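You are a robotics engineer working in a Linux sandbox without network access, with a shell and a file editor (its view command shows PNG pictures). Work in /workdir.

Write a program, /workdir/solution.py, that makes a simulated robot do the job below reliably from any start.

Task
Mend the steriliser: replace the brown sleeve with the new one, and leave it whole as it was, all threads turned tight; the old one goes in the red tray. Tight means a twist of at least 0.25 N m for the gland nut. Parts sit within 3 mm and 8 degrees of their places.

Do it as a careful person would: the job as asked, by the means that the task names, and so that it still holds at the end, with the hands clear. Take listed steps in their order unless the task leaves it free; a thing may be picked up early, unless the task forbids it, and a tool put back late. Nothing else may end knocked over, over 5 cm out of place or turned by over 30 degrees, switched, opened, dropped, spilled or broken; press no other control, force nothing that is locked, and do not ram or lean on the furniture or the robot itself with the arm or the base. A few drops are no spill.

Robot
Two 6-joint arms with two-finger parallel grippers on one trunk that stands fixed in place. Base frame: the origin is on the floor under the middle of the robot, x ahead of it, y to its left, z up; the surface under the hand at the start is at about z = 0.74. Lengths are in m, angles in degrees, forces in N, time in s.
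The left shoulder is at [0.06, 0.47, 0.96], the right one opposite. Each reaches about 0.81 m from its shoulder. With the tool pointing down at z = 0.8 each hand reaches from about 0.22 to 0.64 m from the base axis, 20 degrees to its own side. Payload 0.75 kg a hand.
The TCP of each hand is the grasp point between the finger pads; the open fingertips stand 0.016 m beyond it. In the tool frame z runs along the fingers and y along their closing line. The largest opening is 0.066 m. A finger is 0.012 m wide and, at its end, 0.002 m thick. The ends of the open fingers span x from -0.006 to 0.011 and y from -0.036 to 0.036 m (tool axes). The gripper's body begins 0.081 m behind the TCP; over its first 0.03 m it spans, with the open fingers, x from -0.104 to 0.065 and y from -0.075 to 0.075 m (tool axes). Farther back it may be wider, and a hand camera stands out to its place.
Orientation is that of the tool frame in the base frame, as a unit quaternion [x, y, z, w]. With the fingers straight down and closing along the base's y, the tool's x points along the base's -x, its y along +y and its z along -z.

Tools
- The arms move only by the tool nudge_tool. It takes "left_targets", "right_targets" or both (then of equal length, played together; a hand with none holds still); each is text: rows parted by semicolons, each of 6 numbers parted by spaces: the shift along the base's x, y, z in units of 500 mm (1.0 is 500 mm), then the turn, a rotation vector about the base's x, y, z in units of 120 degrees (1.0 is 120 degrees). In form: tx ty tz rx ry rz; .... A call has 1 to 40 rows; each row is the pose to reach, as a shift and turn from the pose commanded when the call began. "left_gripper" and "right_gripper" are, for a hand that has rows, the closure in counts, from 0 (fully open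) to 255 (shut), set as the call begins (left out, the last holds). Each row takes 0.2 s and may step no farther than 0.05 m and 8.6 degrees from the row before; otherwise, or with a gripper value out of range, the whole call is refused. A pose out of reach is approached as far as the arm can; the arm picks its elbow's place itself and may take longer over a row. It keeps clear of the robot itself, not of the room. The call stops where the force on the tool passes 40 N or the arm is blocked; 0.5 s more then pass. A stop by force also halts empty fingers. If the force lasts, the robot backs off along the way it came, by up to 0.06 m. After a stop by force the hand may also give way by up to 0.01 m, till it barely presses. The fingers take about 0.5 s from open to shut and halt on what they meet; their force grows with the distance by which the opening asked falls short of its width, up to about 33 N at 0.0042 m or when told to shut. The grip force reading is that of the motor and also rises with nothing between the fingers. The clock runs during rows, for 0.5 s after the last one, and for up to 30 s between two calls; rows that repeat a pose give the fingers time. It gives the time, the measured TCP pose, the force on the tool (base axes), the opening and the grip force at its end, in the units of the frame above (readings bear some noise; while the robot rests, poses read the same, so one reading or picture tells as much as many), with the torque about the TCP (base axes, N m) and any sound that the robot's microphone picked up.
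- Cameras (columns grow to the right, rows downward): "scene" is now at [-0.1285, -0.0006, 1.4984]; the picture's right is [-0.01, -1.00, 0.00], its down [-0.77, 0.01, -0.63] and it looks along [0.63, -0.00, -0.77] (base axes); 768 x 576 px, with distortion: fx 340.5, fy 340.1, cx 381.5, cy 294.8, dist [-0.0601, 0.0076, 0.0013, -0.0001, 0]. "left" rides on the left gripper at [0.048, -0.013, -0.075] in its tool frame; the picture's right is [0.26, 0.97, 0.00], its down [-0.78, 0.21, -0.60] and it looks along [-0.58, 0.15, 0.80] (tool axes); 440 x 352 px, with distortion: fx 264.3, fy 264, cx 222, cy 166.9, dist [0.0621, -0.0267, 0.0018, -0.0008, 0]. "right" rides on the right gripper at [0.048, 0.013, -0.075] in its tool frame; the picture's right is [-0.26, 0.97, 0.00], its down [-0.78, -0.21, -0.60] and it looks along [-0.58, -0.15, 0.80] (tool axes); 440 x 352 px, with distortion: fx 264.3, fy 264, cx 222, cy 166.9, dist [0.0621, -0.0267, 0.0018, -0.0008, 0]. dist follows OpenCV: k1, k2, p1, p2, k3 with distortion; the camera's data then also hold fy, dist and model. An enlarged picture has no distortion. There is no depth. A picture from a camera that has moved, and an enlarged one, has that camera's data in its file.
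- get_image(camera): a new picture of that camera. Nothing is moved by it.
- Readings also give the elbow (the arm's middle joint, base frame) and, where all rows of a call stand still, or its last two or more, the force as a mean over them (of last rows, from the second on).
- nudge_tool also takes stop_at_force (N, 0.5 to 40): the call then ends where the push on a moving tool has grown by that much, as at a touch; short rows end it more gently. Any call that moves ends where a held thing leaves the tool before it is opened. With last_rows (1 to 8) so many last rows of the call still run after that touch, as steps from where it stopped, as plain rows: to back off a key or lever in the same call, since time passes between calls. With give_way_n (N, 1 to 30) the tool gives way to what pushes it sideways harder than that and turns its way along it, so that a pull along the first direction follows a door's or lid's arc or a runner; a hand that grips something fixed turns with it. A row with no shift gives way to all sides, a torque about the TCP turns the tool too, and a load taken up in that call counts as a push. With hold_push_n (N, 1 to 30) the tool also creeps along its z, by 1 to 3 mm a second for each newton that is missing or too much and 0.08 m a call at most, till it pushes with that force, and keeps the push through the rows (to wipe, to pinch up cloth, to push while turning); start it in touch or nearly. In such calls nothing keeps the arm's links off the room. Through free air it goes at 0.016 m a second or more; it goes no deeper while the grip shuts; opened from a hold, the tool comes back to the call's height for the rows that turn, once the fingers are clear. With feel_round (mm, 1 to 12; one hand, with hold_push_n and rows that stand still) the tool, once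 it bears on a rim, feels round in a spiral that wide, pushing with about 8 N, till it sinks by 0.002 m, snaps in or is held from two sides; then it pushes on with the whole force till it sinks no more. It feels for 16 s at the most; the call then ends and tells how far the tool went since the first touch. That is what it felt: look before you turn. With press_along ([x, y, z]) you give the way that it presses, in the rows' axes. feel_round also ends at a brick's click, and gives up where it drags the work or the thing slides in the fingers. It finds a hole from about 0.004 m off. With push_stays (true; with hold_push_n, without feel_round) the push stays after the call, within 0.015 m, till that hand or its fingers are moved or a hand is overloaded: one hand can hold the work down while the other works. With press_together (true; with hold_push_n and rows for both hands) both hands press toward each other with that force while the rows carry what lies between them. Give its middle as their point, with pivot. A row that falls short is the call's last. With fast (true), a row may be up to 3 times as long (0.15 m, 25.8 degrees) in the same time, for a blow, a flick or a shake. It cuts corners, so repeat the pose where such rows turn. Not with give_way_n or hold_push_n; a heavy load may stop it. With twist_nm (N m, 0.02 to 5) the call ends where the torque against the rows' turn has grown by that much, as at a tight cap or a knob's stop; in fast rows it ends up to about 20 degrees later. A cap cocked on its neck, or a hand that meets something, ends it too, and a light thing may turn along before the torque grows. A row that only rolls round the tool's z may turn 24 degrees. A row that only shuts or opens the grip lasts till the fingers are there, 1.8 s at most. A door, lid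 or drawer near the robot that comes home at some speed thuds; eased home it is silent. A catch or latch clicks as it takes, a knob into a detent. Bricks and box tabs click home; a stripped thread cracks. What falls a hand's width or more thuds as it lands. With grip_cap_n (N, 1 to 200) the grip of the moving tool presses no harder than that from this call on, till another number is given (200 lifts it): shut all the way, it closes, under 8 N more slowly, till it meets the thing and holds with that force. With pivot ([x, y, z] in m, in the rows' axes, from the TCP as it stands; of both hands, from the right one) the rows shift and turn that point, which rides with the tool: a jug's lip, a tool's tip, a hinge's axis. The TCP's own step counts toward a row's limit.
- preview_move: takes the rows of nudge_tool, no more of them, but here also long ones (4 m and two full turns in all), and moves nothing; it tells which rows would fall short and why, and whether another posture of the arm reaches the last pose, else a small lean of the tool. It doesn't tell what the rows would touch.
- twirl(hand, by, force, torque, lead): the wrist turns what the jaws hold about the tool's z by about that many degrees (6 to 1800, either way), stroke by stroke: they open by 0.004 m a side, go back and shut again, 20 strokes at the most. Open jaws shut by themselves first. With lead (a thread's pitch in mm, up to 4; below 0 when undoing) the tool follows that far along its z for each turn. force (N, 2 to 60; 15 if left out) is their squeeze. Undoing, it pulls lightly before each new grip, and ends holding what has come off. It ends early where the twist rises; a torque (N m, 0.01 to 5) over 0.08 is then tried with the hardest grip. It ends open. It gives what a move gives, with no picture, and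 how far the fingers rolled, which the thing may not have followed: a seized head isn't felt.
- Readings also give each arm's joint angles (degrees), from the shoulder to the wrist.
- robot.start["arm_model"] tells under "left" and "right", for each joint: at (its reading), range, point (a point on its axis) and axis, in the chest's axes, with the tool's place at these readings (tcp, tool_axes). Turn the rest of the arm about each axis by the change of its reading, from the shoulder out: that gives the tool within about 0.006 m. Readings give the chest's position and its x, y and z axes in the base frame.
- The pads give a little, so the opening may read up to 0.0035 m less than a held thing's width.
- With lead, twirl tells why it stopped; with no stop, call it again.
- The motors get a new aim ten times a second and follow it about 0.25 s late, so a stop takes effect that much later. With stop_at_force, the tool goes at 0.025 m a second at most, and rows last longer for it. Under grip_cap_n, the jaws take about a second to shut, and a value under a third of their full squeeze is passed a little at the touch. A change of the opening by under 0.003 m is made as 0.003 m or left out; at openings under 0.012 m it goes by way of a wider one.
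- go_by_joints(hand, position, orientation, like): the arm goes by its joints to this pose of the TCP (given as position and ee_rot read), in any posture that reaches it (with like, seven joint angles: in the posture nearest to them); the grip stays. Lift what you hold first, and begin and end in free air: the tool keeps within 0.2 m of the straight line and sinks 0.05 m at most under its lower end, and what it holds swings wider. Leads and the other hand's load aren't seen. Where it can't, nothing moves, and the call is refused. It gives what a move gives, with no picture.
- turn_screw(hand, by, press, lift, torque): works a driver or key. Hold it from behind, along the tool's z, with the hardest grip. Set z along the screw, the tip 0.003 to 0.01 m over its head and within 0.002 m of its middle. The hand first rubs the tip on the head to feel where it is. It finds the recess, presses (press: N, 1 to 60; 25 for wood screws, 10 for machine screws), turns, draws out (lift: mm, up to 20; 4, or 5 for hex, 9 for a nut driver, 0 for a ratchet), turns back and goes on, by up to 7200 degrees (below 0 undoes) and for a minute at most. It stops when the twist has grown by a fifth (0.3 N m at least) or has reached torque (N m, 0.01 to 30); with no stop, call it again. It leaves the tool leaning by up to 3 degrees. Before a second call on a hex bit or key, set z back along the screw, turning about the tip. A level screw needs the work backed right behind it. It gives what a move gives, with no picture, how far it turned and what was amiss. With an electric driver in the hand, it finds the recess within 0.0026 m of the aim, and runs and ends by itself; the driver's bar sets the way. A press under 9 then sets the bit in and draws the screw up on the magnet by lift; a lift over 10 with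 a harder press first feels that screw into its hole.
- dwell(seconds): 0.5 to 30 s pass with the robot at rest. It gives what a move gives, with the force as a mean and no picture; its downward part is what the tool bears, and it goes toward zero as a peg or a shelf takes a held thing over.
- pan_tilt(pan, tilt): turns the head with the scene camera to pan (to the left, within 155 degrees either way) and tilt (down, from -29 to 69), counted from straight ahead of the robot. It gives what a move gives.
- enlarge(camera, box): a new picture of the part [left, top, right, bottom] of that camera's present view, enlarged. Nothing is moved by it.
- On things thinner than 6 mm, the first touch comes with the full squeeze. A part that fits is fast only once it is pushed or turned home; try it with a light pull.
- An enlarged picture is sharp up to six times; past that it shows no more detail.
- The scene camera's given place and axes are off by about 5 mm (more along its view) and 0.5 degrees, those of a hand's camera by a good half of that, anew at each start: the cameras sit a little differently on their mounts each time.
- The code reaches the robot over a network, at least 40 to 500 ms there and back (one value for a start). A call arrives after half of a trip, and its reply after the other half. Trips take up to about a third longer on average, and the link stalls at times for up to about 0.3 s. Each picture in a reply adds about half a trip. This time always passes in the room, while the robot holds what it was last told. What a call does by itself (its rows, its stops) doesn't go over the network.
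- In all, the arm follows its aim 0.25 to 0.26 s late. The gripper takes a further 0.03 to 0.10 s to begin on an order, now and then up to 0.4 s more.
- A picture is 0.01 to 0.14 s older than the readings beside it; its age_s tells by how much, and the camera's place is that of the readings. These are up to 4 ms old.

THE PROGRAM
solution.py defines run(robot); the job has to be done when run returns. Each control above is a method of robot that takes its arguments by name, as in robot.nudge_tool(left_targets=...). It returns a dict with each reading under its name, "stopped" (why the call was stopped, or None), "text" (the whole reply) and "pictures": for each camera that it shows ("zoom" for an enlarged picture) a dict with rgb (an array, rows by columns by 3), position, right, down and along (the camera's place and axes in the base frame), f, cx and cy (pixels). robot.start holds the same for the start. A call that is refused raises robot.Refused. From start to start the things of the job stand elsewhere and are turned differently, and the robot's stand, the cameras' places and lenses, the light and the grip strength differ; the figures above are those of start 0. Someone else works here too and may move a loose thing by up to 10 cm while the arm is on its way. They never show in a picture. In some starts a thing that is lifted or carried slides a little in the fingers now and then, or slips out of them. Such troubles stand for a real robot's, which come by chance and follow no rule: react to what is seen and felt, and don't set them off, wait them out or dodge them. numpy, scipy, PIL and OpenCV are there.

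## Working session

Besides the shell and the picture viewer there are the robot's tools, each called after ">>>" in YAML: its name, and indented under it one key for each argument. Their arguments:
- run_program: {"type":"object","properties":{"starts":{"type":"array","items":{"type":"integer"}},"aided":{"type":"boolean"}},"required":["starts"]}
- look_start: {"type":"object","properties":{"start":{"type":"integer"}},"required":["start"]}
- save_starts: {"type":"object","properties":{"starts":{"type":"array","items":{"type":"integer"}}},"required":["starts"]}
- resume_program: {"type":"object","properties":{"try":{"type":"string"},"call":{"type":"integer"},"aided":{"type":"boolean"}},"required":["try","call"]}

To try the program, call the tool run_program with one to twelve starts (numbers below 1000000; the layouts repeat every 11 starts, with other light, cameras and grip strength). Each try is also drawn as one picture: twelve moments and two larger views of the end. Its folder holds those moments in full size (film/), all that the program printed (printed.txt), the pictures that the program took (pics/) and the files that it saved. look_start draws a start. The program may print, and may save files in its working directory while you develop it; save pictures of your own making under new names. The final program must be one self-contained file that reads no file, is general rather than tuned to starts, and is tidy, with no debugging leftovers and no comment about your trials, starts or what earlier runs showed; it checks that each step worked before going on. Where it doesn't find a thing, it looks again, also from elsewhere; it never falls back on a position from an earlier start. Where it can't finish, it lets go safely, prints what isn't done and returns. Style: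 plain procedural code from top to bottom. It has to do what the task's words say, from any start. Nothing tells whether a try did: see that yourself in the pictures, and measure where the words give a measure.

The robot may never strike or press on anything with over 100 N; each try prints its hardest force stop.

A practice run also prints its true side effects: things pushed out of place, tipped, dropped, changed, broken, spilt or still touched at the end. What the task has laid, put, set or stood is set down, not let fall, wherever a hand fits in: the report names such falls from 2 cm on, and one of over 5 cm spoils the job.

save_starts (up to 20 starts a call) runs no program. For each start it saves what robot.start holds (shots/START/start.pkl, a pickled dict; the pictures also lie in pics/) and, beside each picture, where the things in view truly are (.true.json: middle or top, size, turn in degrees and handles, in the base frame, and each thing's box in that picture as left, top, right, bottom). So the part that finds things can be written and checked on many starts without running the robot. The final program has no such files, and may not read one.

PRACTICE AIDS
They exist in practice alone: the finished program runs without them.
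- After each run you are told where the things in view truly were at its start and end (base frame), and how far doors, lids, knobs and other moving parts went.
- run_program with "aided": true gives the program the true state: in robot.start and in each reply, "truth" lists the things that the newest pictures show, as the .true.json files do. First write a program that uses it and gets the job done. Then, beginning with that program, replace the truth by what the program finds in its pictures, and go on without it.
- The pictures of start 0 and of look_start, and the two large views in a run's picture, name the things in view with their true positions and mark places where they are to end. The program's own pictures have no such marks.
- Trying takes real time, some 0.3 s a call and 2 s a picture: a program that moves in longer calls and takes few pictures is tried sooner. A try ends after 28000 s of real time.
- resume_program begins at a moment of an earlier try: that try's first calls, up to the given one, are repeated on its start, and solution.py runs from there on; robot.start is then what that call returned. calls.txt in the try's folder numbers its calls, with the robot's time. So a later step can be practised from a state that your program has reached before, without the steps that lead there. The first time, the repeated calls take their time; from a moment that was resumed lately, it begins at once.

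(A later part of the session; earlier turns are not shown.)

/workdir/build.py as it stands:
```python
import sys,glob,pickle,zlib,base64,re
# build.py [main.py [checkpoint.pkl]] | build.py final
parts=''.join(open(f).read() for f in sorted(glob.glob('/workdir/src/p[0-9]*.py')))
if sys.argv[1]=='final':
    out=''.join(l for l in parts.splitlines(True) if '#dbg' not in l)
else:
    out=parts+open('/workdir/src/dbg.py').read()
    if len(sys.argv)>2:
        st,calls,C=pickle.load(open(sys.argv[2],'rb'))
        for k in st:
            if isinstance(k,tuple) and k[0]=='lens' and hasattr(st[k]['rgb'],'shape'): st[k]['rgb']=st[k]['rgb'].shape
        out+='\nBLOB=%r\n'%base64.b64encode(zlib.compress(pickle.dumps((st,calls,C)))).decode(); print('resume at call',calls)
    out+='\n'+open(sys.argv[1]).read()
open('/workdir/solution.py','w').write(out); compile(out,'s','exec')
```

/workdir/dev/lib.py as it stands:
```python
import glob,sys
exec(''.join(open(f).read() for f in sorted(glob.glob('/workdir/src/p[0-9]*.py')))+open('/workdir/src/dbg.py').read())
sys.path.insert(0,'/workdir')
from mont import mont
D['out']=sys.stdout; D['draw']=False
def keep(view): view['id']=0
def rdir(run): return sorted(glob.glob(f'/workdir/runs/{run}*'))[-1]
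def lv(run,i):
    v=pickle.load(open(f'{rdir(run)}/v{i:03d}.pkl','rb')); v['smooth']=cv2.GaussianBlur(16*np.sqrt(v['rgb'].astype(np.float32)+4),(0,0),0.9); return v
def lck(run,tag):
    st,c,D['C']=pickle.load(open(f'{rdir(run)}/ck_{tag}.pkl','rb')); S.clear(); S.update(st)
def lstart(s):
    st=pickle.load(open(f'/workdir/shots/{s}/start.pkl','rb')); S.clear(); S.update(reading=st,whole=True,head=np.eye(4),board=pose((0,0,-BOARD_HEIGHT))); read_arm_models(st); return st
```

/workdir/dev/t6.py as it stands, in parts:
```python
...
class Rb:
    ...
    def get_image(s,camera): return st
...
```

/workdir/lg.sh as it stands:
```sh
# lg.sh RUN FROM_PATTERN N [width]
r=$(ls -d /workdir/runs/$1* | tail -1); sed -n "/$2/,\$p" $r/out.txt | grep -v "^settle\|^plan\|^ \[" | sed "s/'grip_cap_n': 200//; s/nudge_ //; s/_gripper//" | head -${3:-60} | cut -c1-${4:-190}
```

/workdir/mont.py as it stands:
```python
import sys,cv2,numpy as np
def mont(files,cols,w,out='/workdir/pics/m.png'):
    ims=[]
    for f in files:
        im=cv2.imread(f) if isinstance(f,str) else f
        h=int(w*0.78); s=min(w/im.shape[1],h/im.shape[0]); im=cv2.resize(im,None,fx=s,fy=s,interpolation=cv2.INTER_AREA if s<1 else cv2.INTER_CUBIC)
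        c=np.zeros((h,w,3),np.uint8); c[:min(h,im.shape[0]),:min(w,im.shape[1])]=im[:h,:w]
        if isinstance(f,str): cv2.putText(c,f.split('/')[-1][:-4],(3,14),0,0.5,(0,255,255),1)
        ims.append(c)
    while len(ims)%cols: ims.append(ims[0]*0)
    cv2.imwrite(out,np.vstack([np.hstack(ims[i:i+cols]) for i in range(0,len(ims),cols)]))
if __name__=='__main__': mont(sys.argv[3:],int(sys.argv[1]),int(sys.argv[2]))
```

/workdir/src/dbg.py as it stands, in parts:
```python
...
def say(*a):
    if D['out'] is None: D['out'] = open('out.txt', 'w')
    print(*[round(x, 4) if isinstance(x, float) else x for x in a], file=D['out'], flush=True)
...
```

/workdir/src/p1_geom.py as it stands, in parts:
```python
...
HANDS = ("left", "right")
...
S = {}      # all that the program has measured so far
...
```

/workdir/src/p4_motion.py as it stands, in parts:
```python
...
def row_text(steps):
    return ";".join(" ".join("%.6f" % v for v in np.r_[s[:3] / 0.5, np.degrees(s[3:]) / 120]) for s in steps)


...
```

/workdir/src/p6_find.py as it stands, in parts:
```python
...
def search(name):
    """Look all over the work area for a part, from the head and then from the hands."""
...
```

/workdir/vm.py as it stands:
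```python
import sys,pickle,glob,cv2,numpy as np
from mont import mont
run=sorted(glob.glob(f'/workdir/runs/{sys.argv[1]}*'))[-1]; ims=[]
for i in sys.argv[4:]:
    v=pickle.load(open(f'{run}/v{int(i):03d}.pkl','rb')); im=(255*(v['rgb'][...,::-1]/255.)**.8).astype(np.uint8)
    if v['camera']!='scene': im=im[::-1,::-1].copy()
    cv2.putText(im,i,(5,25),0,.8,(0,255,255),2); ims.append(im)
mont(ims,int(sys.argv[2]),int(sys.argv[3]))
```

View /workdir/runs/030_start34/film.png

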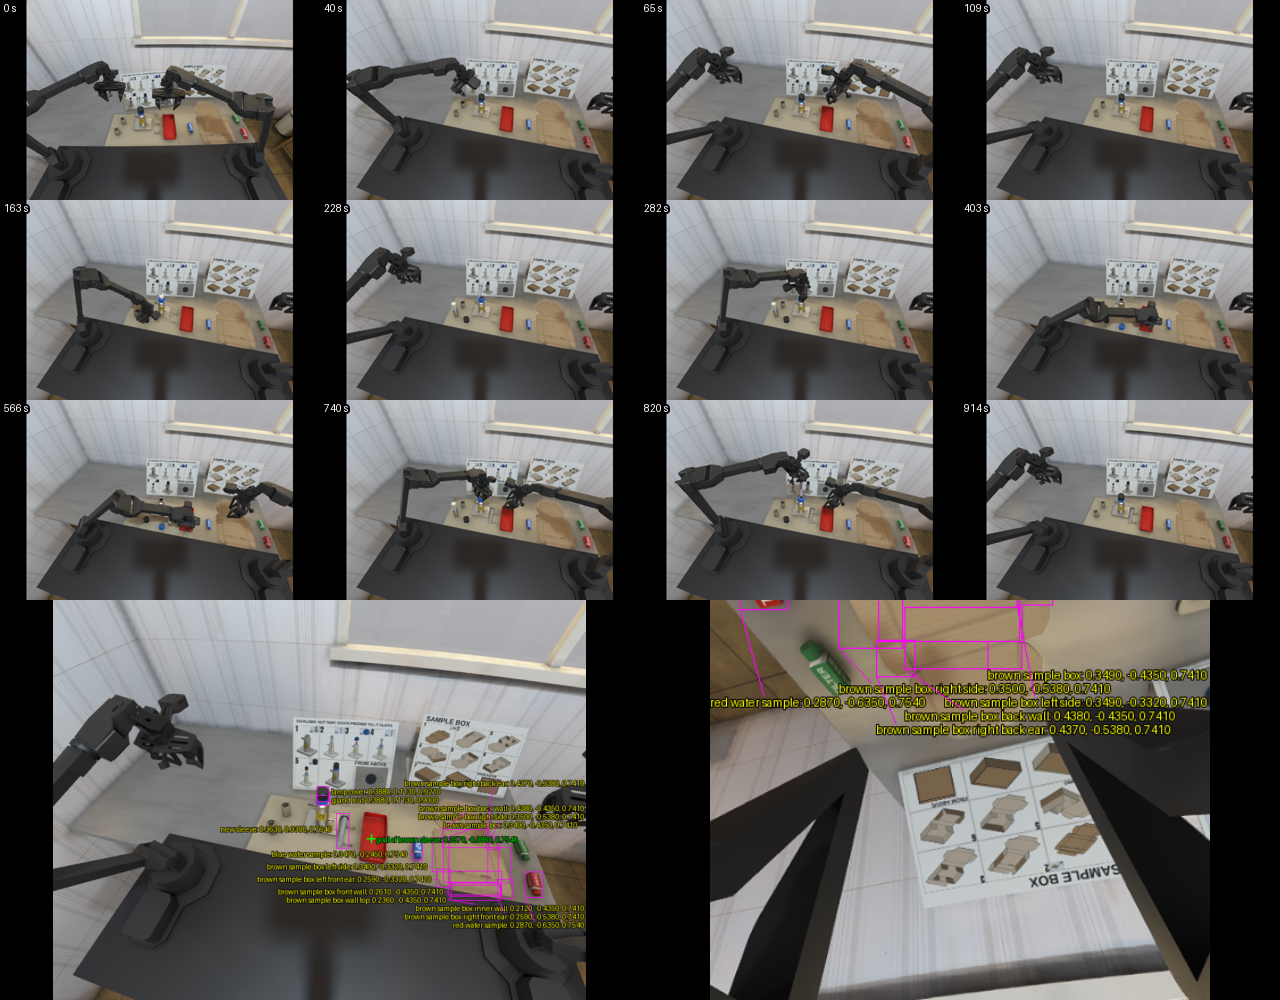

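```bash
cd /workdir && sh lg.sh 030_start34 "#276" 50 150 | grep -v "^  #\|^travel" | head -40; python3 vm.py 030_start34 3 440 245 246 248 250 251 262
```

```text
lower 16.9669
match chamber [279] 0.66 moved [-0.3   1.88 -1.3  -0.03 -0.05  0.  ] ERR [-0.3  1.4 -1. ] tilt 0.1/0
match new sleeve [278, 279] 0.19 moved [ 2.13  4.08  2.67  0.19 -0.31  0.08] ERR [17.4 38.4 11.6] tilt 0.4/20
match new sleeve [278, 279] 0.32 moved [18.53 11.59 20.64  3.33 -6.41  0.26] ERR [26.1 41.9 29. ] tilt 7.2/20
match chamber [283] 0.66 moved [-0.32  1.82 -1.34 -0.03 -0.05  0.  ] ERR [-0.3  1.3 -1. ] tilt 0.1/0
match new sleeve [282, 283] 0.18 moved [ 0.68  3.92  2.3   0.18 -0.04  0.07] ERR [28.9 47.4 26.4] tilt 0.0/27
match new sleeve [282, 283] 0.22 moved [16.52 11.63 17.5   3.63 -4.9  -0.13] ERR [38.6 50.7 41.2] tilt 6.0/27
line up new sleeve [-0.16  0.02 -0.26  0.15 -0.05 -0.  ]
lower -0.4965
lower 16.0294
lower 9.9358
lower 0.346
match chamber [294] 0.65 moved [ 0.41  1.79 -0.01  0.    0.   -0.1 ] 
match tray [295] 0.82 moved [ 0.07  0.17 -0.01  0.    0.    0.01] 
match new sleeve [296] 0.1 moved [ 0.01  0.03 -1.08  0.07 -0.02 -0.  ] ERR [24.5 83.2 76.8] tilt 0.1/88
confirm new sleeve 0.0995 0.3845
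cand new sleeve [2.   1.85 1.84 1.83] [[ -84.65 -200.02   90.01  180.4 ]
match new sleeve [298] 0.91 moved [ 0.63 -0.46 -2.91 -0.01  1.48 -0.22] ERR [  -6.  -119.8    2.1] tilt 88.5/88
confirm new sleeve 0.9147 0.9461
match new sleeve [298, 300] 0.81 moved [-1.36 -0.06 -0.38 -0.03  0.21 -0.03] ERR [  -7.3 -119.8    2. ] tilt 88.3/88
confirm new sleeve 0.8128 1.0
match lamp [301] 0.8 moved [-0.05  0.13  0.03 -0.01  0.02  0.  ] ERR [1.6 1.6 0.5] tilt 3.2/0
confirm lamp 0.8034 0.8358
match nut [302] 0.45 moved [ 0.16  0.22 -0.08  0.    0.01 -0.  ] ERR [-0.3 -0.4 -0.7] tilt 0.0/0
confirm nut 0.4504 1.0
match cover [303] 0.73 moved [-0.07  0.1   0.15 -0.02  0.06  0.  ] ERR [-0.4 -0.6  1.6] tilt 0.1/0
confirm cover 0.7276 1.0
match new sleeve [306] 0.63 moved [ 0.7  -0.9   1.5  -0.01  0.15 -0.35] ERR [  -6.6 -120.3    3.7] tilt 88.2/88
```

View /workdir/pics/m.png

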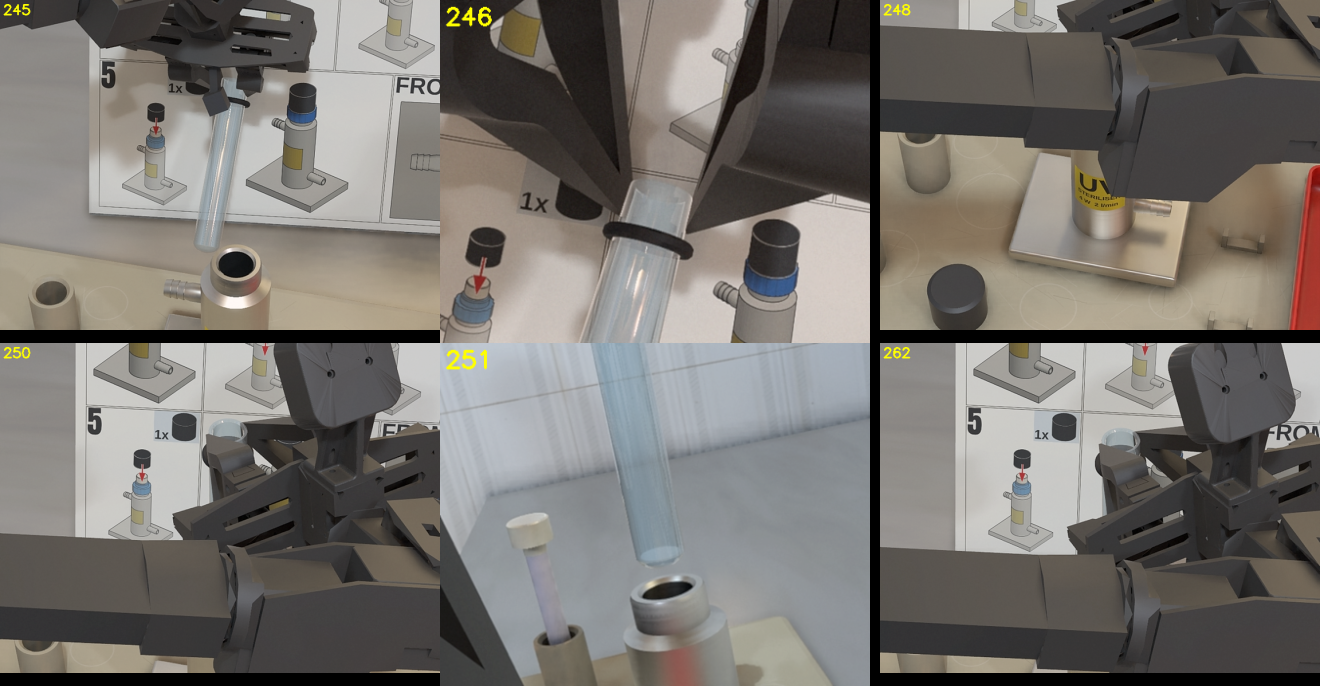

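```bash
cd /workdir && sh lg.sh 030_start42 "===== old sleeve" 400 165 | grep -v "^travel\|^confirm\|^match lamp\|^match nut\|^match cover\|^match tray" | head -74 | awk 'NR<4 || NR>12'; grep "^plan" runs/030_start42/out.txt | cut -c1-110 | tail -12
```

```text
===== old sleeve tray
  #209 t404 l  p [-122.5  429.6  357.1] F [0.6, -0.5, 1.6] Tz -0.06 o 0.0641 0.1
match chamber [210] 0.74 moved [-0.   -0.   -0.01 -0.    0.   -0.01] 
match chamber [228] 0.57 moved [-0.98 -0.86 -0.38 -0.   -0.02  0.  ] ERR [-0.5 -0.9  0. ] tilt 0.0/0
  #229 t435 r  p [ -7.8  -0.2 158.8] F [1.1, 5.3, -1.1] Tz -0.01 o 0.0505 0.0
  #230 t436 r  p [ -6.4   1.7 164.8] F [0.9, 4.6, -1.1] Tz -0.1 o 0.0505 0.0
  #231 t438 r  p [ -6.8   0.7 163.9] F [2.1, 6.8, -1.4] Tz -0.12 o 0.0505 0.1
  #232 t440 r {'right': 255, } p [ -6.7   0.4 163.7] F [1.1, 6.9, -0.1] Tz -0.08 o 0.0215 31.0
  #233 t445 r  p [ -6.    0.3 300.9] F [0.5, -2.6, -2.4] Tz 0.07 o 0.0215 31.4
match old sleeve [234, 235] 0.81 moved [ 1.81  0.05  0.78 -0.08 -0.8   0.  ] ERR [-0.4 -2.1 -1.2] tilt 0.6/0
  #236 t455 r  p [  42.7 -197.6   58.6] F [2.0, 1.7, 0.4] Tz 0.01 o 0.0215 31.1
match old sleeve [238, 239] 0.76 moved [-0.91  1.98  7.34  0.01  1.72 -0.73] ERR [-2.   0.2  2.4] tilt 89.3/88
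  #240 t459 r  p [  42.6 -196.1   35. ] F [2.5, 1.4, -0.3] Tz 0.02 o 0.0215 31.1
  #241 t461 r  p [  40.7 -197.4   23.8] F [-1.1, -1.7, 4.6] Tz 0.05 o 0.0215 31.1
lower -0.0228
  #242 t462 r  p [  40.8 -197.3   23.6] F [1.0, 0.1, 9.6] Tz 0.08 o 0.0215 31.2
  #243 t464 r  p [  40.8 -197.3   23.9] F [5.1, 3.4, 3.9] Tz 0.02 o 0.0215 30.7
  #244 t465 r {'right': 61, } p [  40.  -198.1   23. ] F [4.1, 2.0, -1.0] Tz -0.02 o 0.0505 0.1
  #245 t468 r  p [  53.5 -197.6   82.3] F [-3.4, -1.6, -1.2] Tz -0.04 o 0.0505 0.1
  #246 t472 l  p [-122.2  427.5  356.2] F [1.0, -0.7, 1.0] Tz 0.01 o 0.0641 0.1
  #247 t476 r  p [-132.7 -452.8  356.9] F [-0.4, 0.4, -0.6] Tz -0.01 o 0.0505 0.1
match chamber [248] 0.81 moved [-0.09 -0.04 -0.02  0.    0.   -0.11] 
match old sleeve [250] 0.85 moved [ 0.4   5.95  0.62 -0.04  0.61  1.2 ] ERR [-0.1 -0.3 -0.2] tilt 88.6/88
match new sleeve [251] 0.76 moved [ 0.22  0.1  -0.19  0.09 -0.08  0.  ] ERR [ 1.6 -0.2 -2.5] tilt 0.1/0
cand nut [1.74 1.53 1.14 1.07] [[-150.21   32.09    0.    162.73]
  #258 t488 l  p [-37.5 285.3 254.2] F [-2.8, 1.8, -2.4] Tz -0.01 o 0.0641 0.0
cand nut [1.91 1.65 1.58 1.56] [[-157.04   31.39    0.     69.38]
CHECKPOINT newsleeve_chamber 262
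===== new sleeve chamber
  #263 t496 l  p [-121.8  429.2  356.2] F [-0.4, -0.9, 1.9] Tz -0.01 o 0.0641 0.1
match chamber [264] 0.82 moved [ 0.02  0.   -0.02  0.    0.   -0.  ] 
match new sleeve [266] 0.77 moved [ 0.19  0.1  -0.16  0.09 -0.08  0.  ] ERR [ 1.7 -0.2 -2.7] tilt 0.1/0
cand nut [1.74 1.54 1.13 1.06] [[-150.23   31.6     0.     94.18]
  #272 t507 l  p [-39.3 282.4 254.5] F [-2.4, 1.3, -2.8] Tz 0.03 o 0.0641 0.0
cand nut [1.9  1.64 1.55 1.54] [[-158.17   32.39    0.    113.91]
  #277 t514 l {'left': 61, } p [-37.8 281.1 256.5] F [-0.7, 0.6, -0.5] Tz -0.02 o 0.05 0.0
  #278 t518 l  p [-101.1  -14.8  194.1] F [-1.0, 3.4, 0.0] Tz -0.01 o 0.05 0.1
match new sleeve [279] 0.64 moved [-1.38 -2.3   1.49 -0.63  0.12 -0.  ] ERR [ 0.5 -1.7 -1.2] tilt 0.5/0
  #280 t521 l  p [-94.  -33.1 166.7] F [-2.1, 3.8, -1.1] Tz 0.02 o 0.05 0.0
match new sleeve [281] 0.67 moved [-1.53 -1.39  2.13 -0.71 -0.1  -0.  ] ERR [ 0.  -0.7 -0.6] tilt 0.7/0
  #282 t524 l  p [-87.8 -42.2 150.7] F [-2.6, 5.2, -0.8] Tz 0.0 o 0.05 0.1
  #283 t525 l  p [-86.8 -42.3 148.5] F [1.6, -3.2, 1.4] Tz 0.01 o 0.05 0.1
  #284 t527 l  p [-88.5 -42.2 147.4] F [0.1, -2.5, 0.1] Tz -0.02 o 0.05 0.1
  #285 t529 l {'left': 255, } p [-88.9 -41.8 147.3] F [-0.8, -0.2, -0.7] Tz -0.01 o 0.0 21.8 heard: thud
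TROUBLE the fingers missed the new sleeve
CHECKPOINT t285 285
  #286 t531 l  p [-88.6 -41.3 147.7] F [0.7, -1.3, 0.7] Tz 0.03 o 0.0 22.0
  #287 t532 l {'left': 139, } p [-89.2 -41.6 148.1] F [-1.3, 3.4, -1.1] Tz -0.01 o 0.03 0.0
  #288 t535 l  p [-104.9  -14.9  197.8] F [0.9, -3.3, -0.2] Tz 0.0 o 0.03 0.1
  #289 t536 go_by_ l  p [-105.2  -14.9  197.9] F [-1.1, 0.7, -1.2] Tz -0.01 o 0.03 0.0
  #290 t537 go_by_ r  p [-132.8 -452.7  354.9] F [-1.2, 0.5, -1.2] Tz 0.03 o 0.0505 0.0
  #291 t542 l  p [-123.4  430.3  357.3] F [0.6, -2.1, 2.9] Tz 0.02 o 0.03 0.0
match chamber [292] 0.82 moved [ 0.01  0.01 -0.02  0.    0.   -0.04] 
match new sleeve [294] 0.17 moved [ 6.3  10.51  0.28  0.04  0.01 -0.  ] ERR [-8.  31.2 56.6] tilt 0.0/88
cand new sleeve [1.92 1.92 1.78 1.65] [[  24.46 -187.09   90.01    1.39]
match new sleeve [296] 0.86 moved [ 0.89  0.22 -1.71  0.03 -1.35 -0.28] ERR [  40.3 -122.6    3.3] tilt 88.6/88
  #297 t551 r  p [ -95.7 -374.   258.1] F [1.3, 0.6, 0.1] Tz 0.01 o 0.0505 0.0
match new sleeve [296, 298] 0.68 moved [-0.75 -0.46 -1.81  0.06 -0.94  0.23] ERR [  39.6 -122.7    2.7] tilt 87.7/88
  #301 t558 r  p [-131.  -452.1  356.2] F [-1.9, -0.7, -3.7] Tz 0.03 o 0.0505 0.2
cand nut [1.74 1.53 1.14 1.06] [[-150.21   32.05    0.    287.39]
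  #305 t565 l  p [-37.9 283.7 254.5] F [-0.5, 1.0, -1.6] Tz -0.01 o 0.03 0.1
cand nut [1.91 1.67 1.6  1.44] [[-156.85   32.91    0.     97.17]
  #310 t570 r {'right': 61, } p [-130.2 -452.1  358. ] F [-0.7, 0.7, -0.6] Tz 0.01 o 0.0505 0.1
  #311 t574 r  p [  34.  -195.9   73.9] F [-3.3, -2.7, 0.2] Tz 0.07 o 0.0505 0.1
match new sleeve [312] 0.82 moved [-1.    0.19 -0.5  -0.    0.02  0.05] ERR [  38.6 -122.5    2.2] tilt 87.7/88
plan cover aside left 10 0 4.2686 0.751 [ 54.68  40.47  47.61  -2.3   85.25 -13.02]
plan cover aside right 10 0 4.2658 0.7349 [55.41 41.11 45.25  2.41 82.25  5.12]
plan lamp aside left 40 0 2.8034 1.4234 [ 62.2   19.24  70.6  -27.21  59.65  31.42]
plan lamp aside right 40 0 1.4888 1.4475 [ 62.66  20.12  68.24 -21.57  57.39  39.03]
plan nut aside left 0 0 6.6056 0.6783 [55.18 46.91 39.49 -3.75 92.75 -2.58]
plan old sleeve tray right 50 0 16.3643 2.2049 [ 43.7   19.49  77.34  46.66  50.99 -64.57]
plan old sleeve tray right 60 0 12.4493 2.7066 [ 73.09  47.77  34.44 -57.24  95.43  83.63]
plan old sleeve tray right 75 0 9.3338 4.0417 [ 75.2   47.42  44.66 -71.41  93.37  92.06]
plan new sleeve chamber left 40 0 2.2473 0.7579 [ 71.71  25.22  90.44 -39.78  37.1   49.08]
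plan new sleeve chamber left 30 0 1.4587 0.0129 [65.72 26.34 84.28 -7.68 42.64  0.67]
plan new sleeve chamber right 90 0 10.8995 3.5632 [36.62 29.24 95.18  7.   49.02 32.28]
```

```bash
cd /workdir && sh lg.sh 030_start41 "===== old sleeve" 400 165 | grep -v "^travel\|^match lamp\|^match nut\|^match cover\|^confirm [nlc]" | head -44 | tail -28;  grep "^plan" runs/030_start41/out.txt | cut -c1-110 | sed -n 5,12p
```

```text
  #224 t407 r  p [  42.2 -197.3   54.7] F [0.5, 1.0, -0.4] Tz 0.01 o 0.0213 33.5
match tray [225] 1.0 moved [-0.13  0.09  0.01 -0.   -0.   -0.01] ERR [-0.2  0.4  0.2] tilt 0.0/0
match old sleeve [226, 227] 0.66 moved [ 0.79  1.22  3.27  0.    2.32 -0.64] ERR [ 0.7  0.  -0.8] tilt 90.4/89
  #228 t410 r  p [  39.5 -194.2   40.2] F [2.3, 1.7, 0.0] Tz 0.01 o 0.0213 33.1
  #229 t412 r  p [  39.9 -195.    28.1] F [-0.8, 0.2, 1.5] Tz 0.01 o 0.0213 33.3
lower -0.2808
  #230 t413 r  p [  40.1 -195.    26.5] F [0.7, 0.5, 2.2] Tz -0.02 o 0.0213 33.0
  #231 t414 r  p [  40.2 -195.4   26.5] F [3.1, 2.3, -1.8] Tz 0.01 o 0.0213 33.2
  #232 t416 r {'right': 61, } p [  40.2 -195.5   26.6] F [0.8, 1.0, -1.1] Tz -0.01 o 0.0503 0.1
  #233 t418 r  p [  37.6 -193.2   89.9] F [1.5, 0.3, -1.9] Tz 0.01 o 0.0503 0.1
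  #234 t422 r  p [-175.2 -402.2  349.9] F [0.4, 1.0, 0.5] Tz -0.04 o 0.0503 0.0
match chamber [235] 0.78 moved [-0.15  0.05 -0.02  0.   -0.    0.02] 
match tray [236] 1.0 moved [-0.02  0.01  0.02 -0.   -0.    0.  ] ERR [-0.1  0.3  0.2] tilt 0.0/0
match old sleeve [237] 0.84 moved [-0.35  8.37  0.74 -0.06  0.87  1.71] ERR [ 0.5  0.8 -0.4] tilt 88.9/88
confirm old sleeve 0.8404 0.1481
cand old sleeve [1.61 1.42 1.38 1.29] [[-215.01  106.13   26.37  190.82]
match old sleeve [239] 0.77 moved [ 8.5   2.81  2.58  0.76 -1.97  0.17] 
confirm old sleeve 0.7727 0.25
  #240 t432 l  p [-251.8  298.   257.3] F [1.2, -1.1, 2.2] Tz 0.03 o 0.0659 0.1
match old sleeve [239, 241] 0.41 moved [ 2.48  1.17 -3.95  0.29 -0.13  0.14] 
confirm old sleeve 0.408 0.25
match new sleeve [242] 0.73 moved [ 0.26  0.16 -0.3   0.05  0.    0.  ] ERR [ 3.1  1.  -3.3] tilt 0.0/0
  #246 t439 r {'right': 61, } p [-175.9 -402.4  348.3] F [0.2, 0.1, -0.2] Tz 0.02 o 0.0503 0.0
  #247 t444 r  p [-198.2   46.8  143.3] F [-0.2, -0.5, 0.4] Tz 0.08 o 0.0503 0.1
match old sleeve [248] 0.07 moved [ 3.47  2.37  0.05  0.02 -0.11 -0.  ] 
TROUBLE the old sleeve is not where it was
CHECKPOINT t248 248
  #249 t445 go_by_ l  p [-251.9  299.2  255.9] F [1.0, -1.0, 0.1] Tz -0.01 o 0.0659 0.1
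plan old sleeve tray right 50 180 11.9946 1.7909 [ 64.82  39.16  45.03 -49.03  88.86 -96.57]
plan old sleeve tray right 60 180 11.206 1.7105 [ 67.04  38.19  52.42 -59.28  86.12 -89.81]
plan old sleeve tray right 75 0 7.6807 2.4216 [ 69.    49.34  41.47 -74.01  97.33  94.24]
plan old sleeve tray right 90 0 7.408 3.2252 [ 70.02  41.92  65.7  -89.23  88.71 108.71]
plan old sleeve tray right 50 180 25.7069 4.3926 [63.54 26.35 86.1  39.27 45.77 74.45]
plan old sleeve tray right 60 0 23.2267 7.1825 [  60.68   24.92   95.44   64.29   39.73 -124.18]
plan old sleeve tray right 60 180 21.6115 5.8665 [60.68 24.91 95.46 64.42 39.77 55.71]
plan old sleeve tray right 75 0 19.3576 12.5362 [  55.49   34.     84.92   69.09   61.23 -133.07]
```

```bash
cd /workdir && python3 vm.py 030_start42 3 440 266 279 281 294 295 268; ls runs/030_start42/film; grep -n "" runs/030_start42/calls.txt | sed -n 281,287p | cut -c1-300
```

```text
00_0s.png
01_13s.png
02_61s.png
03_95s.png
04_122s.png
05_183s.png
06_234s.png
07_323s.png
08_404s.png
09_507s.png
10_699s.png
11_737s.png
281:281 521.0 s enlarge
282:282 523.8 s nudge_tool
283:283 525.3 s nudge_tool
284:284 526.8 s nudge_tool
285:285 529.3 s nudge_tool
286:286 531.0 s nudge_tool
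287:287 532.5 s nudge_tool
```

View /workdir/pics/m.png

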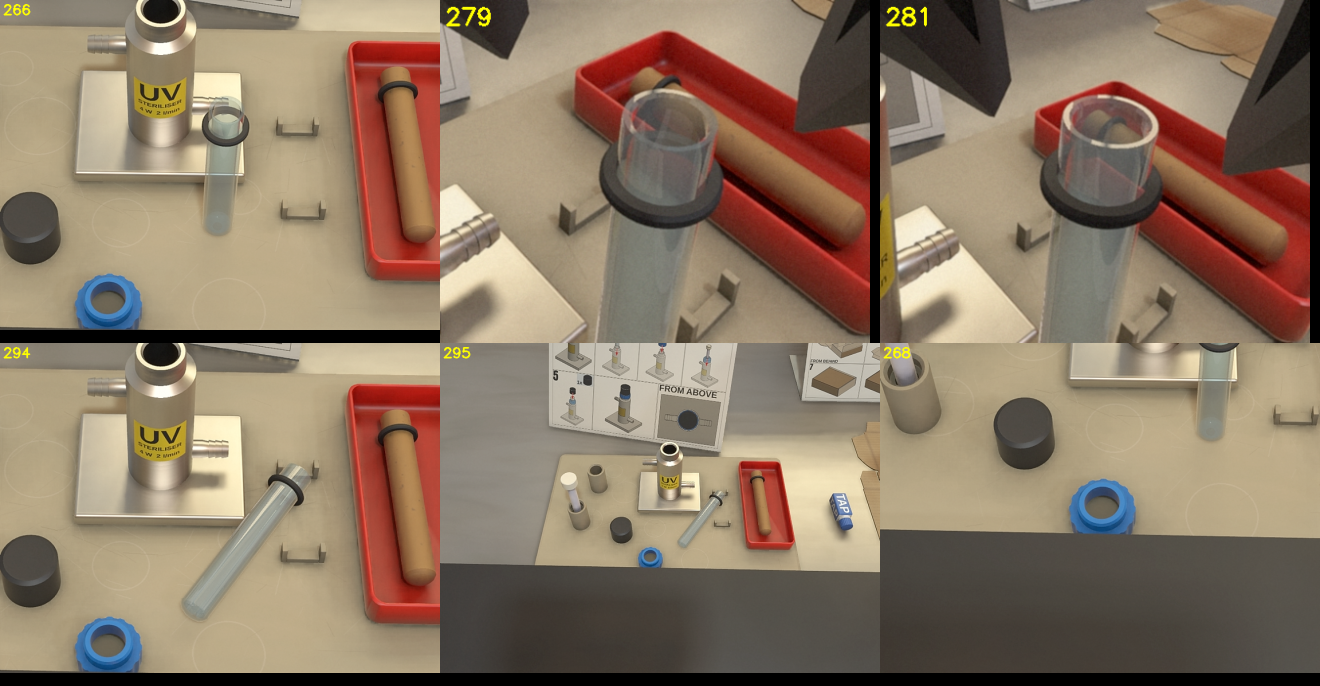

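```bash
cd /workdir && cat > dev/m24.py <<'E'
def run(robot):
    def look(tag):
        r=robot.get_image(camera='left'); cv2.imwrite('x_%s.png'%tag, r['pictures']['left']['rgb'][::-1,::-1,::-1])
        for t in r['truth']:
            if t['name']=='new sleeve': say(tag,t['centre'],t['tilt'],t['yaw'])
    look('a')
    for w in (0.042,0.036,0.031,0.027,0.023,0):
        r=robot.nudge_tool(left_targets=row_text([np.zeros(6)]*3),left_gripper=int(255*(1-w/0.066)))
        say(w,r['left_opening'],r['left_grip_force'],[l for l in r['text'].split('\n') if 'heard' in l]); look('%02d'%(w*1000))
E
python3 build.py dev/m24.py; python3 - <<'E'
exec(open('/workdir/dev/lib.py').read())
lck('030_start42','end')
for h in HANDS: print(S[h]['points'],S[h]['axes'],np.degrees(S[h]['zero']),S[h]['tool'][:3,3])
E
```

```text
[[0.06 0.47 0.91]
 [0.06 0.47 0.96]
 [0.14 0.38 1.24]
 [0.26 0.22 1.25]
 [0.33 0.14 1.26]
 [0.32 0.14 1.16]] [[ 0.    0.   -1.  ]
 [ 0.78  0.63  0.  ]
 [ 0.78  0.63  0.  ]
 [-0.63  0.78 -0.06]
 [ 0.78  0.63  0.  ]
 [ 0.01 -0.01  1.  ]] [51.   12.34 73.97  0.   94.53 50.9 ] [0.32 0.14 1.06]
[[ 0.06 -0.47  0.91]
 [ 0.06 -0.47  0.96]
 [ 0.11 -0.38  1.25]
 [ 0.21 -0.21  1.29]
 [ 0.26 -0.12  1.31]
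 [ 0.26 -0.12  1.21]] [[ 0.    0.    1.  ]
 [-0.86  0.5   0.  ]
 [-0.86  0.5   0.  ]
 [ 0.49  0.84  0.21]
 [-0.86  0.5   0.  ]
 [-0.01 -0.01 -1.  ]] [ 59.69   9.35  68.4    0.04 102.9   59.63] [ 0.26 -0.13  1.11]
```

>>> resume_program:
  try: "030_start42"
  call: 284
  aided: true

```text
start 42: the program ran to its end; ended at 538 s after 13 calls; force stops 0; side effects: none; picture: runs/031_start42/film.png
truly, at the start (base frame, m): new sleeve middle [0.3, -0.035, 0.823], turned -90.0 degrees; gland nut middle [0.386, 0.01, 0.9], turned -90.0 degrees; lamp cover middle [0.386, 0.01, 0.921], turned -90.0 degrees; scrap top [0.356, -0.185, 0.754], turned -90.0 degrees; lamp chamber middle [0.386, 0.01, 0.822], turned -90.0 degrees; beige work board middle [0.341, 0.01, 0.775], turned -90.0 degrees; red tray middle [0.356, -0.185, 0.765], turned -90.0 degrees; steriliser leaflet middle [0.641, 0.082, 0.873], turned -100.0 degrees; blue water sample middle [0.346, -0.345, 0.754], turned -178.0 degrees
truly, at the end (base frame, m): new sleeve middle [0.35, -0.099, 0.779], turned -145.0 degrees; lamp tube middle [0.312, 0.185, 0.824], turned -58.0 degrees; gland nut middle [0.228, 0.041, 0.763], turned 169.0 degrees; lamp cover middle [0.287, 0.1, 0.766], turned -60.0 degrees; brown sleeve middle [0.356, -0.178, 0.768], turned -89.0 degrees; scrap top [0.356, -0.185, 0.754], turned -90.0 degrees; lamp chamber middle [0.386, 0.009, 0.822], turned -90.0 degrees; beige work board middle [0.341, 0.01, 0.775], turned -90.0 degrees; red tray middle [0.356, -0.185, 0.765], turned -90.0 degrees; blue water sample middle [0.346, -0.345, 0.754], turned -178.0 degrees; steriliser leaflet middle [0.641, 0.082, 0.873], turned -100.0 degrees; brown sample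 box left front ear middle [0.259, -0.432, 0.741], turned to -0.0 degrees (shut 90.0, open 0.0); brown sample box front wall middle [0.261, -0.535, 0.741], turned to -0.0 degrees (shut 90.0, open 0.0); brown sample box left side middle [0.349, -0.432, 0.741], turned to 0.0 degrees (shut 90.0, open 0.0); brown sample box wall top middle [0.236, -0.535, 0.741], turned to -0.0 degrees (shut 90.0, open 0.0); brown sample box inner wall middle [0.212, -0.535, 0.741], turned to 0.0 degrees (shut 90.0, open 0.0)
truly, parts that move: brown sample box left front ear turns from 90 (shut) to 0 (open) degrees: -0 at the start, -0 to -0 on the way, -0 at the end; brown sample box left side turns from 90 (shut) to 0 (open) degrees: 0 at the start, 0 to 0 on the way, 0 at the end; brown sample box front wall turns from 90 (shut) to 0 (open) degrees: -0 at the start, -0 to -0 on the way, -0 at the end; brown sample box wall top turns from 90 (shut) to 0 (open) degrees: -0 at the start, -0 to -0 on the way, -0 at the end; brown sample box inner wall turns from 90 (shut) to 0 (open) degrees: 0 at the start, 0 to 0 on the way, 0 at the end; brown sample box left back ear turns from 90 (shut) to 0 (open) degrees: 0 at the start, 0 to 0 on the way, 0 at the end; brown sample box back wall turns from 90 (shut) to 0 (open) degrees: -0 at the start, -0 to -0 on the way, -0 at the end; brown sample box right front ear turns from 90 (shut) to 0 (open) degrees: -0 at the start, -0 to -0 on the way, -0 at the end
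```

```bash
cd /workdir; cat runs/031_start42/out.txt; python3 - <<'E'
import cv2,sys
sys.path.insert(0,'/workdir')
from mont import mont
mont([cv2.imread('/workdir/runs/031_start42/x_%s.png'%t) for t in ('a','42','36','31','27','23')],3,440)
E
```

```text
a [0.3, -0.035, 0.823] 0 -90.0
0.042 0.0421 0.1 []
42 [0.3, -0.035, 0.823] 0 -90.0
0.036 0.0361 0.1 []
36 [0.3, -0.035, 0.823] 0 -90.0
0.031 0.0311 0.1 []
31 [0.3, -0.035, 0.823] 0 -90.0
0.027 0.0272 0.1 []
27 [0.35, -0.099, 0.779] 75 -145.0
0.023 0.0232 0.0 []
23 [0.35, -0.099, 0.779] 75 -145.0
0 0.0 23.7 []
00 [0.35, -0.099, 0.779] 75 -145.0
```

View /workdir/pics/m.png

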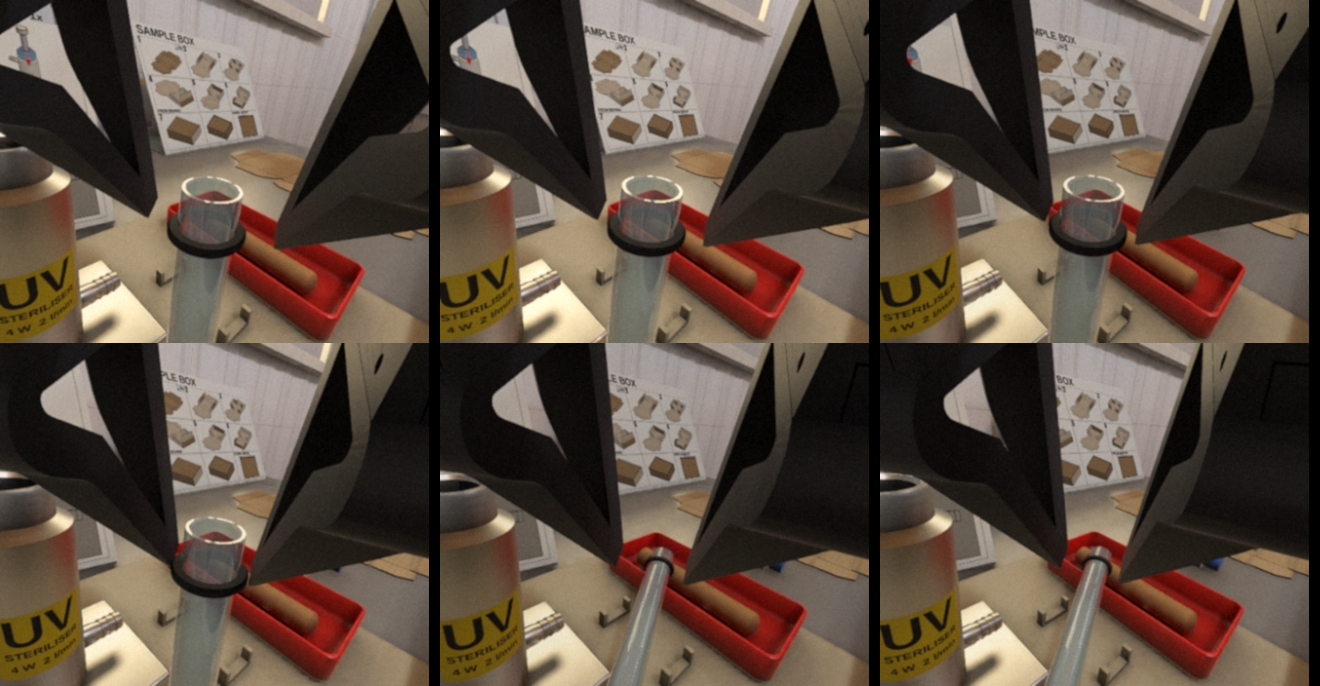

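```bash
cd /workdir && cat > dev/scan.py <<'E'
import sys,glob,re,numpy as np
what=sys.argv[2]
for d in sorted(glob.glob('/workdir/runs/%s*'%sys.argv[1])):
    L=open(d+'/out.txt').read().split('\n'); s=d.split('start')[-1]; out=[]; step=''
    for i,l in enumerate(L):
        if l.startswith('====='): step=l[6:]
        if what=='grip' and ': 255' in l and 'nut' not in step: out.append('%s%s %s'%(step[:3],step.split()[-1][0],re.search(r' o ([\d.]+)',l).group(1)[3:]))
        if what=='screw' and l.startswith('screw') and l.count(',')>0: out.append(l[6:])
        if what=='screw' and l.startswith('pull'): out.append(l[:9]+l[l.index('['):])
        if what=='break' and step=='nut aside' and ': 255' in l and not out: out+= [re.search(r'Tz (\S+)',x).group(1) for x in [x for x in L[i+1:i+9] if 'Tz' in x][:7]]+['grip',l.split()[-1]]
        if what=='cand' and l.startswith('cand'): out.append(step[:3]+':'+l[5:8])
        if what=='lower' and l.startswith('lower'): out.append('%s%s %.0f'%(step[:3],step.split()[-1][0],float(l.split()[1])))
        if what=='line' and l.startswith('line up'):
            m=[x for x in L[i-3:i] if x.startswith('match') and 'chamber' not in x][-1]; e=re.search(r'ERR (\[.*\])',m)
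            out.append('%s%s%s'%(step[:3],step.split()[-1][0],re.sub(r'\s+',' ',e.group(1)) if e else '?'))
        if what=='heard' and 'heard' in l: out.append(step[:3]+step.split()[-1][0]+':'+l[l.index('heard')+7:][:20])
        if what=='stop' and ('stopped' in l or 'out of reach' in l) and 'torque grew' not in l: out.append(l[:400])
        if what=='trouble' and l.startswith('TROUBLE'): out.append(step+':'+l[8:])
    print(s,*out,sep=' ' if what in('break',) else ' | ')
E
for w in grip break screw cand heard stop; do echo "-- $w"; python3 dev/scan.py 030 $w | cut -c1-230; done
```

```text
-- grip
33 | cova 406 | lama 265 | oldt 214 | newc 214 | lamc 264 | covc 406
34 | cova 407 | lama 265 | oldt 213 | newc 216 | newc 216 | lamc 266 | covc 407
35 | cova 406 | lama 265 | oldt 213 | newc 216 | lamc 267 | covc 406
36 | cova 407 | lama 262 | oldt 213 | newc 213 | lamc 27 | covc 407
37 | cova 403 | lama 266 | oldt 22 | newc 22 | lamc 27 | covc 403
38 | cova 406 | lama 265 | oldt 213 | newc 216 | lamc 267 | covc 408
39 | cova 406 | lama 266 | oldt 219 | newc 29 | lamc 266 | covc 406
40 | cova 407 | lama 265 | oldt 202 | newc 22 | lamc 266 | covc 407
41 | cova 407 | lama 262 | oldt 213
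42 | cova 407 | lama 265 | oldt 215 | newc  | newc 216
43 | cova 406 | lama 266 | oldt 217 | newc 213 | lamc 266 | covc 406
-- break
33 0.02 -0.19 -0.11 -0.1 -0.06 -0.04 -0.02 grip 30.2
34 -0.04 -0.17 -0.15 -0.09 -0.05 -0.04 -0.03 grip 28.6
35 0.0 -0.17 -0.13 -0.07 -0.03 -0.07 0.04 grip 31.6
36 -0.03 -0.18 -0.12 -0.07 -0.09 -0.05 0.0 grip 32.1
37 -0.02 -0.18 -0.13 -0.11 -0.1 -0.03 0.07 grip 32.4
38 -0.03 -0.16 -0.11 -0.09 -0.05 -0.04 -0.02 grip 32.9
39 0.04 -0.18 -0.08 -0.07 -0.07 -0.04 0.05 grip 27.9
40 0.01 -0.16 -0.16 -0.07 -0.03 -0.04 0.0 grip 28.8
41 0.0 -0.13 -0.13 -0.09 -0.03 -0.04 0.02 grip 32.9
42 -0.05 -0.18 -0.16 -0.09 -0.08 -0.07 -0.01 grip 31.3
43 0.0 -0.17 -0.11 -0.1 -0.04 -0.05 -0.03 grip 30.0
-- screw
33 | pull 4.90[-6.25 -7.66 -2.5 ] | 1155.3158 [0.09, 0.31, 0.35, 0.32, 0.52]
34 | pull 3.48[-0.9  0.5 -2.9] | 1101.3181 [0.01, 0.25, 0.36]
35 | pull 3.44[-1.   0.9 -2.1] | 1088.655 [0.02, 0.28, 0.41]
36 | pull 8.80[-0.   1.4 -3. ] | 1102.9741 [0.11, 0.27, 0.37]
37 | pull 8.10[ 1.61 -1.69 -2.6 ] | 1422.3885 [0.0, 0.24, 0.33, 0.4]
38 | pull 5.49[-3.21  5.1  -1.9 ] | 1103.6013 [0.12, 0.28, 0.43]
39 | pull 7.39[-6.22  5.58 -2.5 ] | 1104.5978 [0.04, 0.29, 0.36]
40 | pull 7.39[-0.  -0.2 -3.8] | 1088.8218 [-0.02, 0.24, 0.35, 0.45]
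41 | pull 7.10[-6.6 -8.1 -1.7]
42 | pull 2.76[-5.83  9.35 -1.6 ]
43 | pull 7.41[-2.6  3.2 -3.5] | 1103.4715 [-0.04, 0.29, 0.3, 0.45]
-- cand
33 | :new
34 | :new | new:new
35 | :new
36 | :new
37 | :new
38 | :new
39 | :new
40 | :new
41 | :new | old:old
42 | :new | nut:nut | nut:nut | old:nut | old:nut | old:nut | old:nut | new:nut | new:nut | new:new | new:nut | new:nut
43 | :new
-- heard
33 | cova:pop | covc:snap
34 | cova:pop | covc:snap
35 | cova:pop | covc:snap
36 | cova:pop | covc:snap
37 | cova:pop | covc:snap
38 | cova:pop | covc:snap
39 | cova:pop | covc:snap
40 | cova:pop | covc:snap
41 | cova:pop
42 | cova:pop | newc:thud
43 | cova:pop | covc:snap
-- stop
33
34
35
36
37
38
39
40
41
42
43
```

```bash
cd /workdir && for w in lower line; do echo "-- $w"; python3 dev/scan.py 030 $w | cut -c1-330; done
```

```text
-- lower
33 | cova -0 | lama 1 | lama 2 | nuta 2 | oldt 1 | newc 2 | newc 1 | nutc 1 | lamc 3 | lamc 3 | covc 0
34 | cova 0 | lama -0 | lama 0 | nuta 0 | oldt 0 | newc 1 | newc 17 | newc 17 | newc 17 | newc -0 | newc 16 | newc 10 | newc 0 | newc 1 | newc 0 | nutc 1 | lamc -0 | lamc 0 | covc 0
35 | cova 1 | lama 1 | lama 0 | nuta 0 | oldt 1 | newc -0 | newc -1 | nutc -0 | lamc 1 | lamc 2 | covc 1
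36 | cova 4 | lama 1 | lama 1 | nuta -1 | oldt 2 | newc -0 | newc 0 | nutc -1 | lamc -1 | lamc 4 | covc 5 | covc 2
37 | cova 0 | lama 0 | lama 0 | nuta -0 | oldt -1 | newc 2 | newc 3 | nutc -0 | lamc -1 | lamc 1 | covc 1
38 | cova -0 | lama 4 | lama 2 | nuta -0 | oldt -1 | newc 1 | newc 1 | nutc -1 | lamc 3 | lamc 3 | covc -0
39 | cova -0 | lama -0 | lama 1 | nuta -1 | oldt 2 | newc 2 | newc 2 | nutc 1 | lamc -0 | lamc 2 | covc 1
40 | cova 0 | lama -0 | lama 1 | nuta 0 | oldt -0 | newc 3 | newc 1 | nutc 2 | lamc 3 | lamc 2 | covc -0
41 | cova -1 | lama -0 | lama 0 | nuta 4 | oldt -0
42 | cova 3 | lama -7 | lama 1 | nuta 1 | oldt -0 | newc 0
43 | cova -1 | lama 2 | lama 1 | nuta 0 | oldt 1 | newc -0 | newc 4 | newc 0 | nutc -1 | lamc 0 | lamc 3 | covc 6 | covc 1
-- line
33 | lama[0.4 0.4 0.4] | newc[-2.5 -0.6 1.3] | newc[-0.4 -0.4 0. ] | newc[-0.8 -0.4 0.8] | newc[-0.1 -0.9 -0.6] | nutc[ 0.1 -0.4 -0.1] | lamc[ 0.7 -0.6 -0.2] | lamc[ 0.8 0.2 -0.5] | covc[ 0.2 -0.1 -0.4]
34 | lama[ 0.6 1.1 -2.1] | newc[0.1 9.5 6.4] | newc[ 0.3 13.6 8.9] | newc[-0.2 18.7 11.9] | newc[-0. 22.4 0.2] | newc[38.6 50.7 41.2] | newc[ 24.5 83.4 217.1] | nutc[-0.8 -0.5 0.5] | lamc[-0.1 0.3 -0.7] | lamc[-0.3 -0.5 -0.9] | covc[ 0.1 -0.3 -0.5]
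35 | lama[-0.1 -0.2 -1.1] | lama[ 0.3 0.3 -1.7] | newc[ 0.5 0.5 -0.8] | nutc[ 0.6 -0.1 -0.8] | lamc[ 0.4 -0.2 -0.6] | covc[-0.2 -0.6 0.6]
36 | lama[ 1. 0. -1.8] | lama[ 1.2 0.2 -1.1] | newc[ 0.4 0.4 -0.5] | newc[ 0.9 -0.4 -0.3] | newc[ 1. -0.3 -0.6] | newc[ 0.3 -0.2 -0.4] | nutc[ 0.7 -0.7 -0.3] | lamc[-0.3 -0.7 -0.5] | covc[ 0.1 -0.6 -0.3]
37 | lama[ 0.8 0. -0.9] | lama[ 0.1 0.5 -1.2] | newc[ 0.6 -0.5 -0.3] | nutc[ 0.3 -0.6 0.3] | nutc[-0.1 -0.5 -0.6] | lamc[ 0.5 0.4 -0.6] | lamc[ 0.5 -0.2 -0.7] | covc[-0.4 -0.1 -0.2] | covc[ 0. -0.2 -0.1]
38 | lama[-2. -0.7 -0.9] | lama[-1.9 -0.8 -1. ] | lama[-2.3 -0.1 -0.4] | newc[ 0.7 0.2 -1.7] | nutc[ 0.5 0.2 -1. ] | nutc[ 0.4 -0.1 -0.9] | nutc[-0.2 -0.2 -1.3] | lamc[-0.3 0.5 -1. ] | covc[ 0.4 0.2 -0.3]
39 | lama[ 0.5 0.1 -1. ] | newc[-0.9 -0.1 1.3] | nutc[ 0.1 -0.6 0.5] | nutc[ 0.5 -0.6 0.4] | lamc[ 0.1 0.3 -0.3] | covc[-0.6 -0.3 -0.3]
40 | lama[-0.2 -0.1 -1. ] | newc[ 0.6 -0.1 -0.1] | nutc[-0.1 -0.7 0.6] | lamc[ 0.9 -0.2 -0.3] | covc[ 0.2 0.2 -0.1]
41 | lama[-0.2 -0.2 -1.2]
42 | lama[ 0.1 -0.2 0.2]
43 | lama[ 1.1 0.3 -1.2] | newc[-1.7 -1.2 0.3] | newc[ 0.6 -0.8 -1.4] | newc[ 0.6 -0.4 -1.5] | nutc[-0.2 0.1 -0.1] | lamc[ 0. 0.1 -1. ] | covc[ 0.5 -0.1 -0.6]
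```

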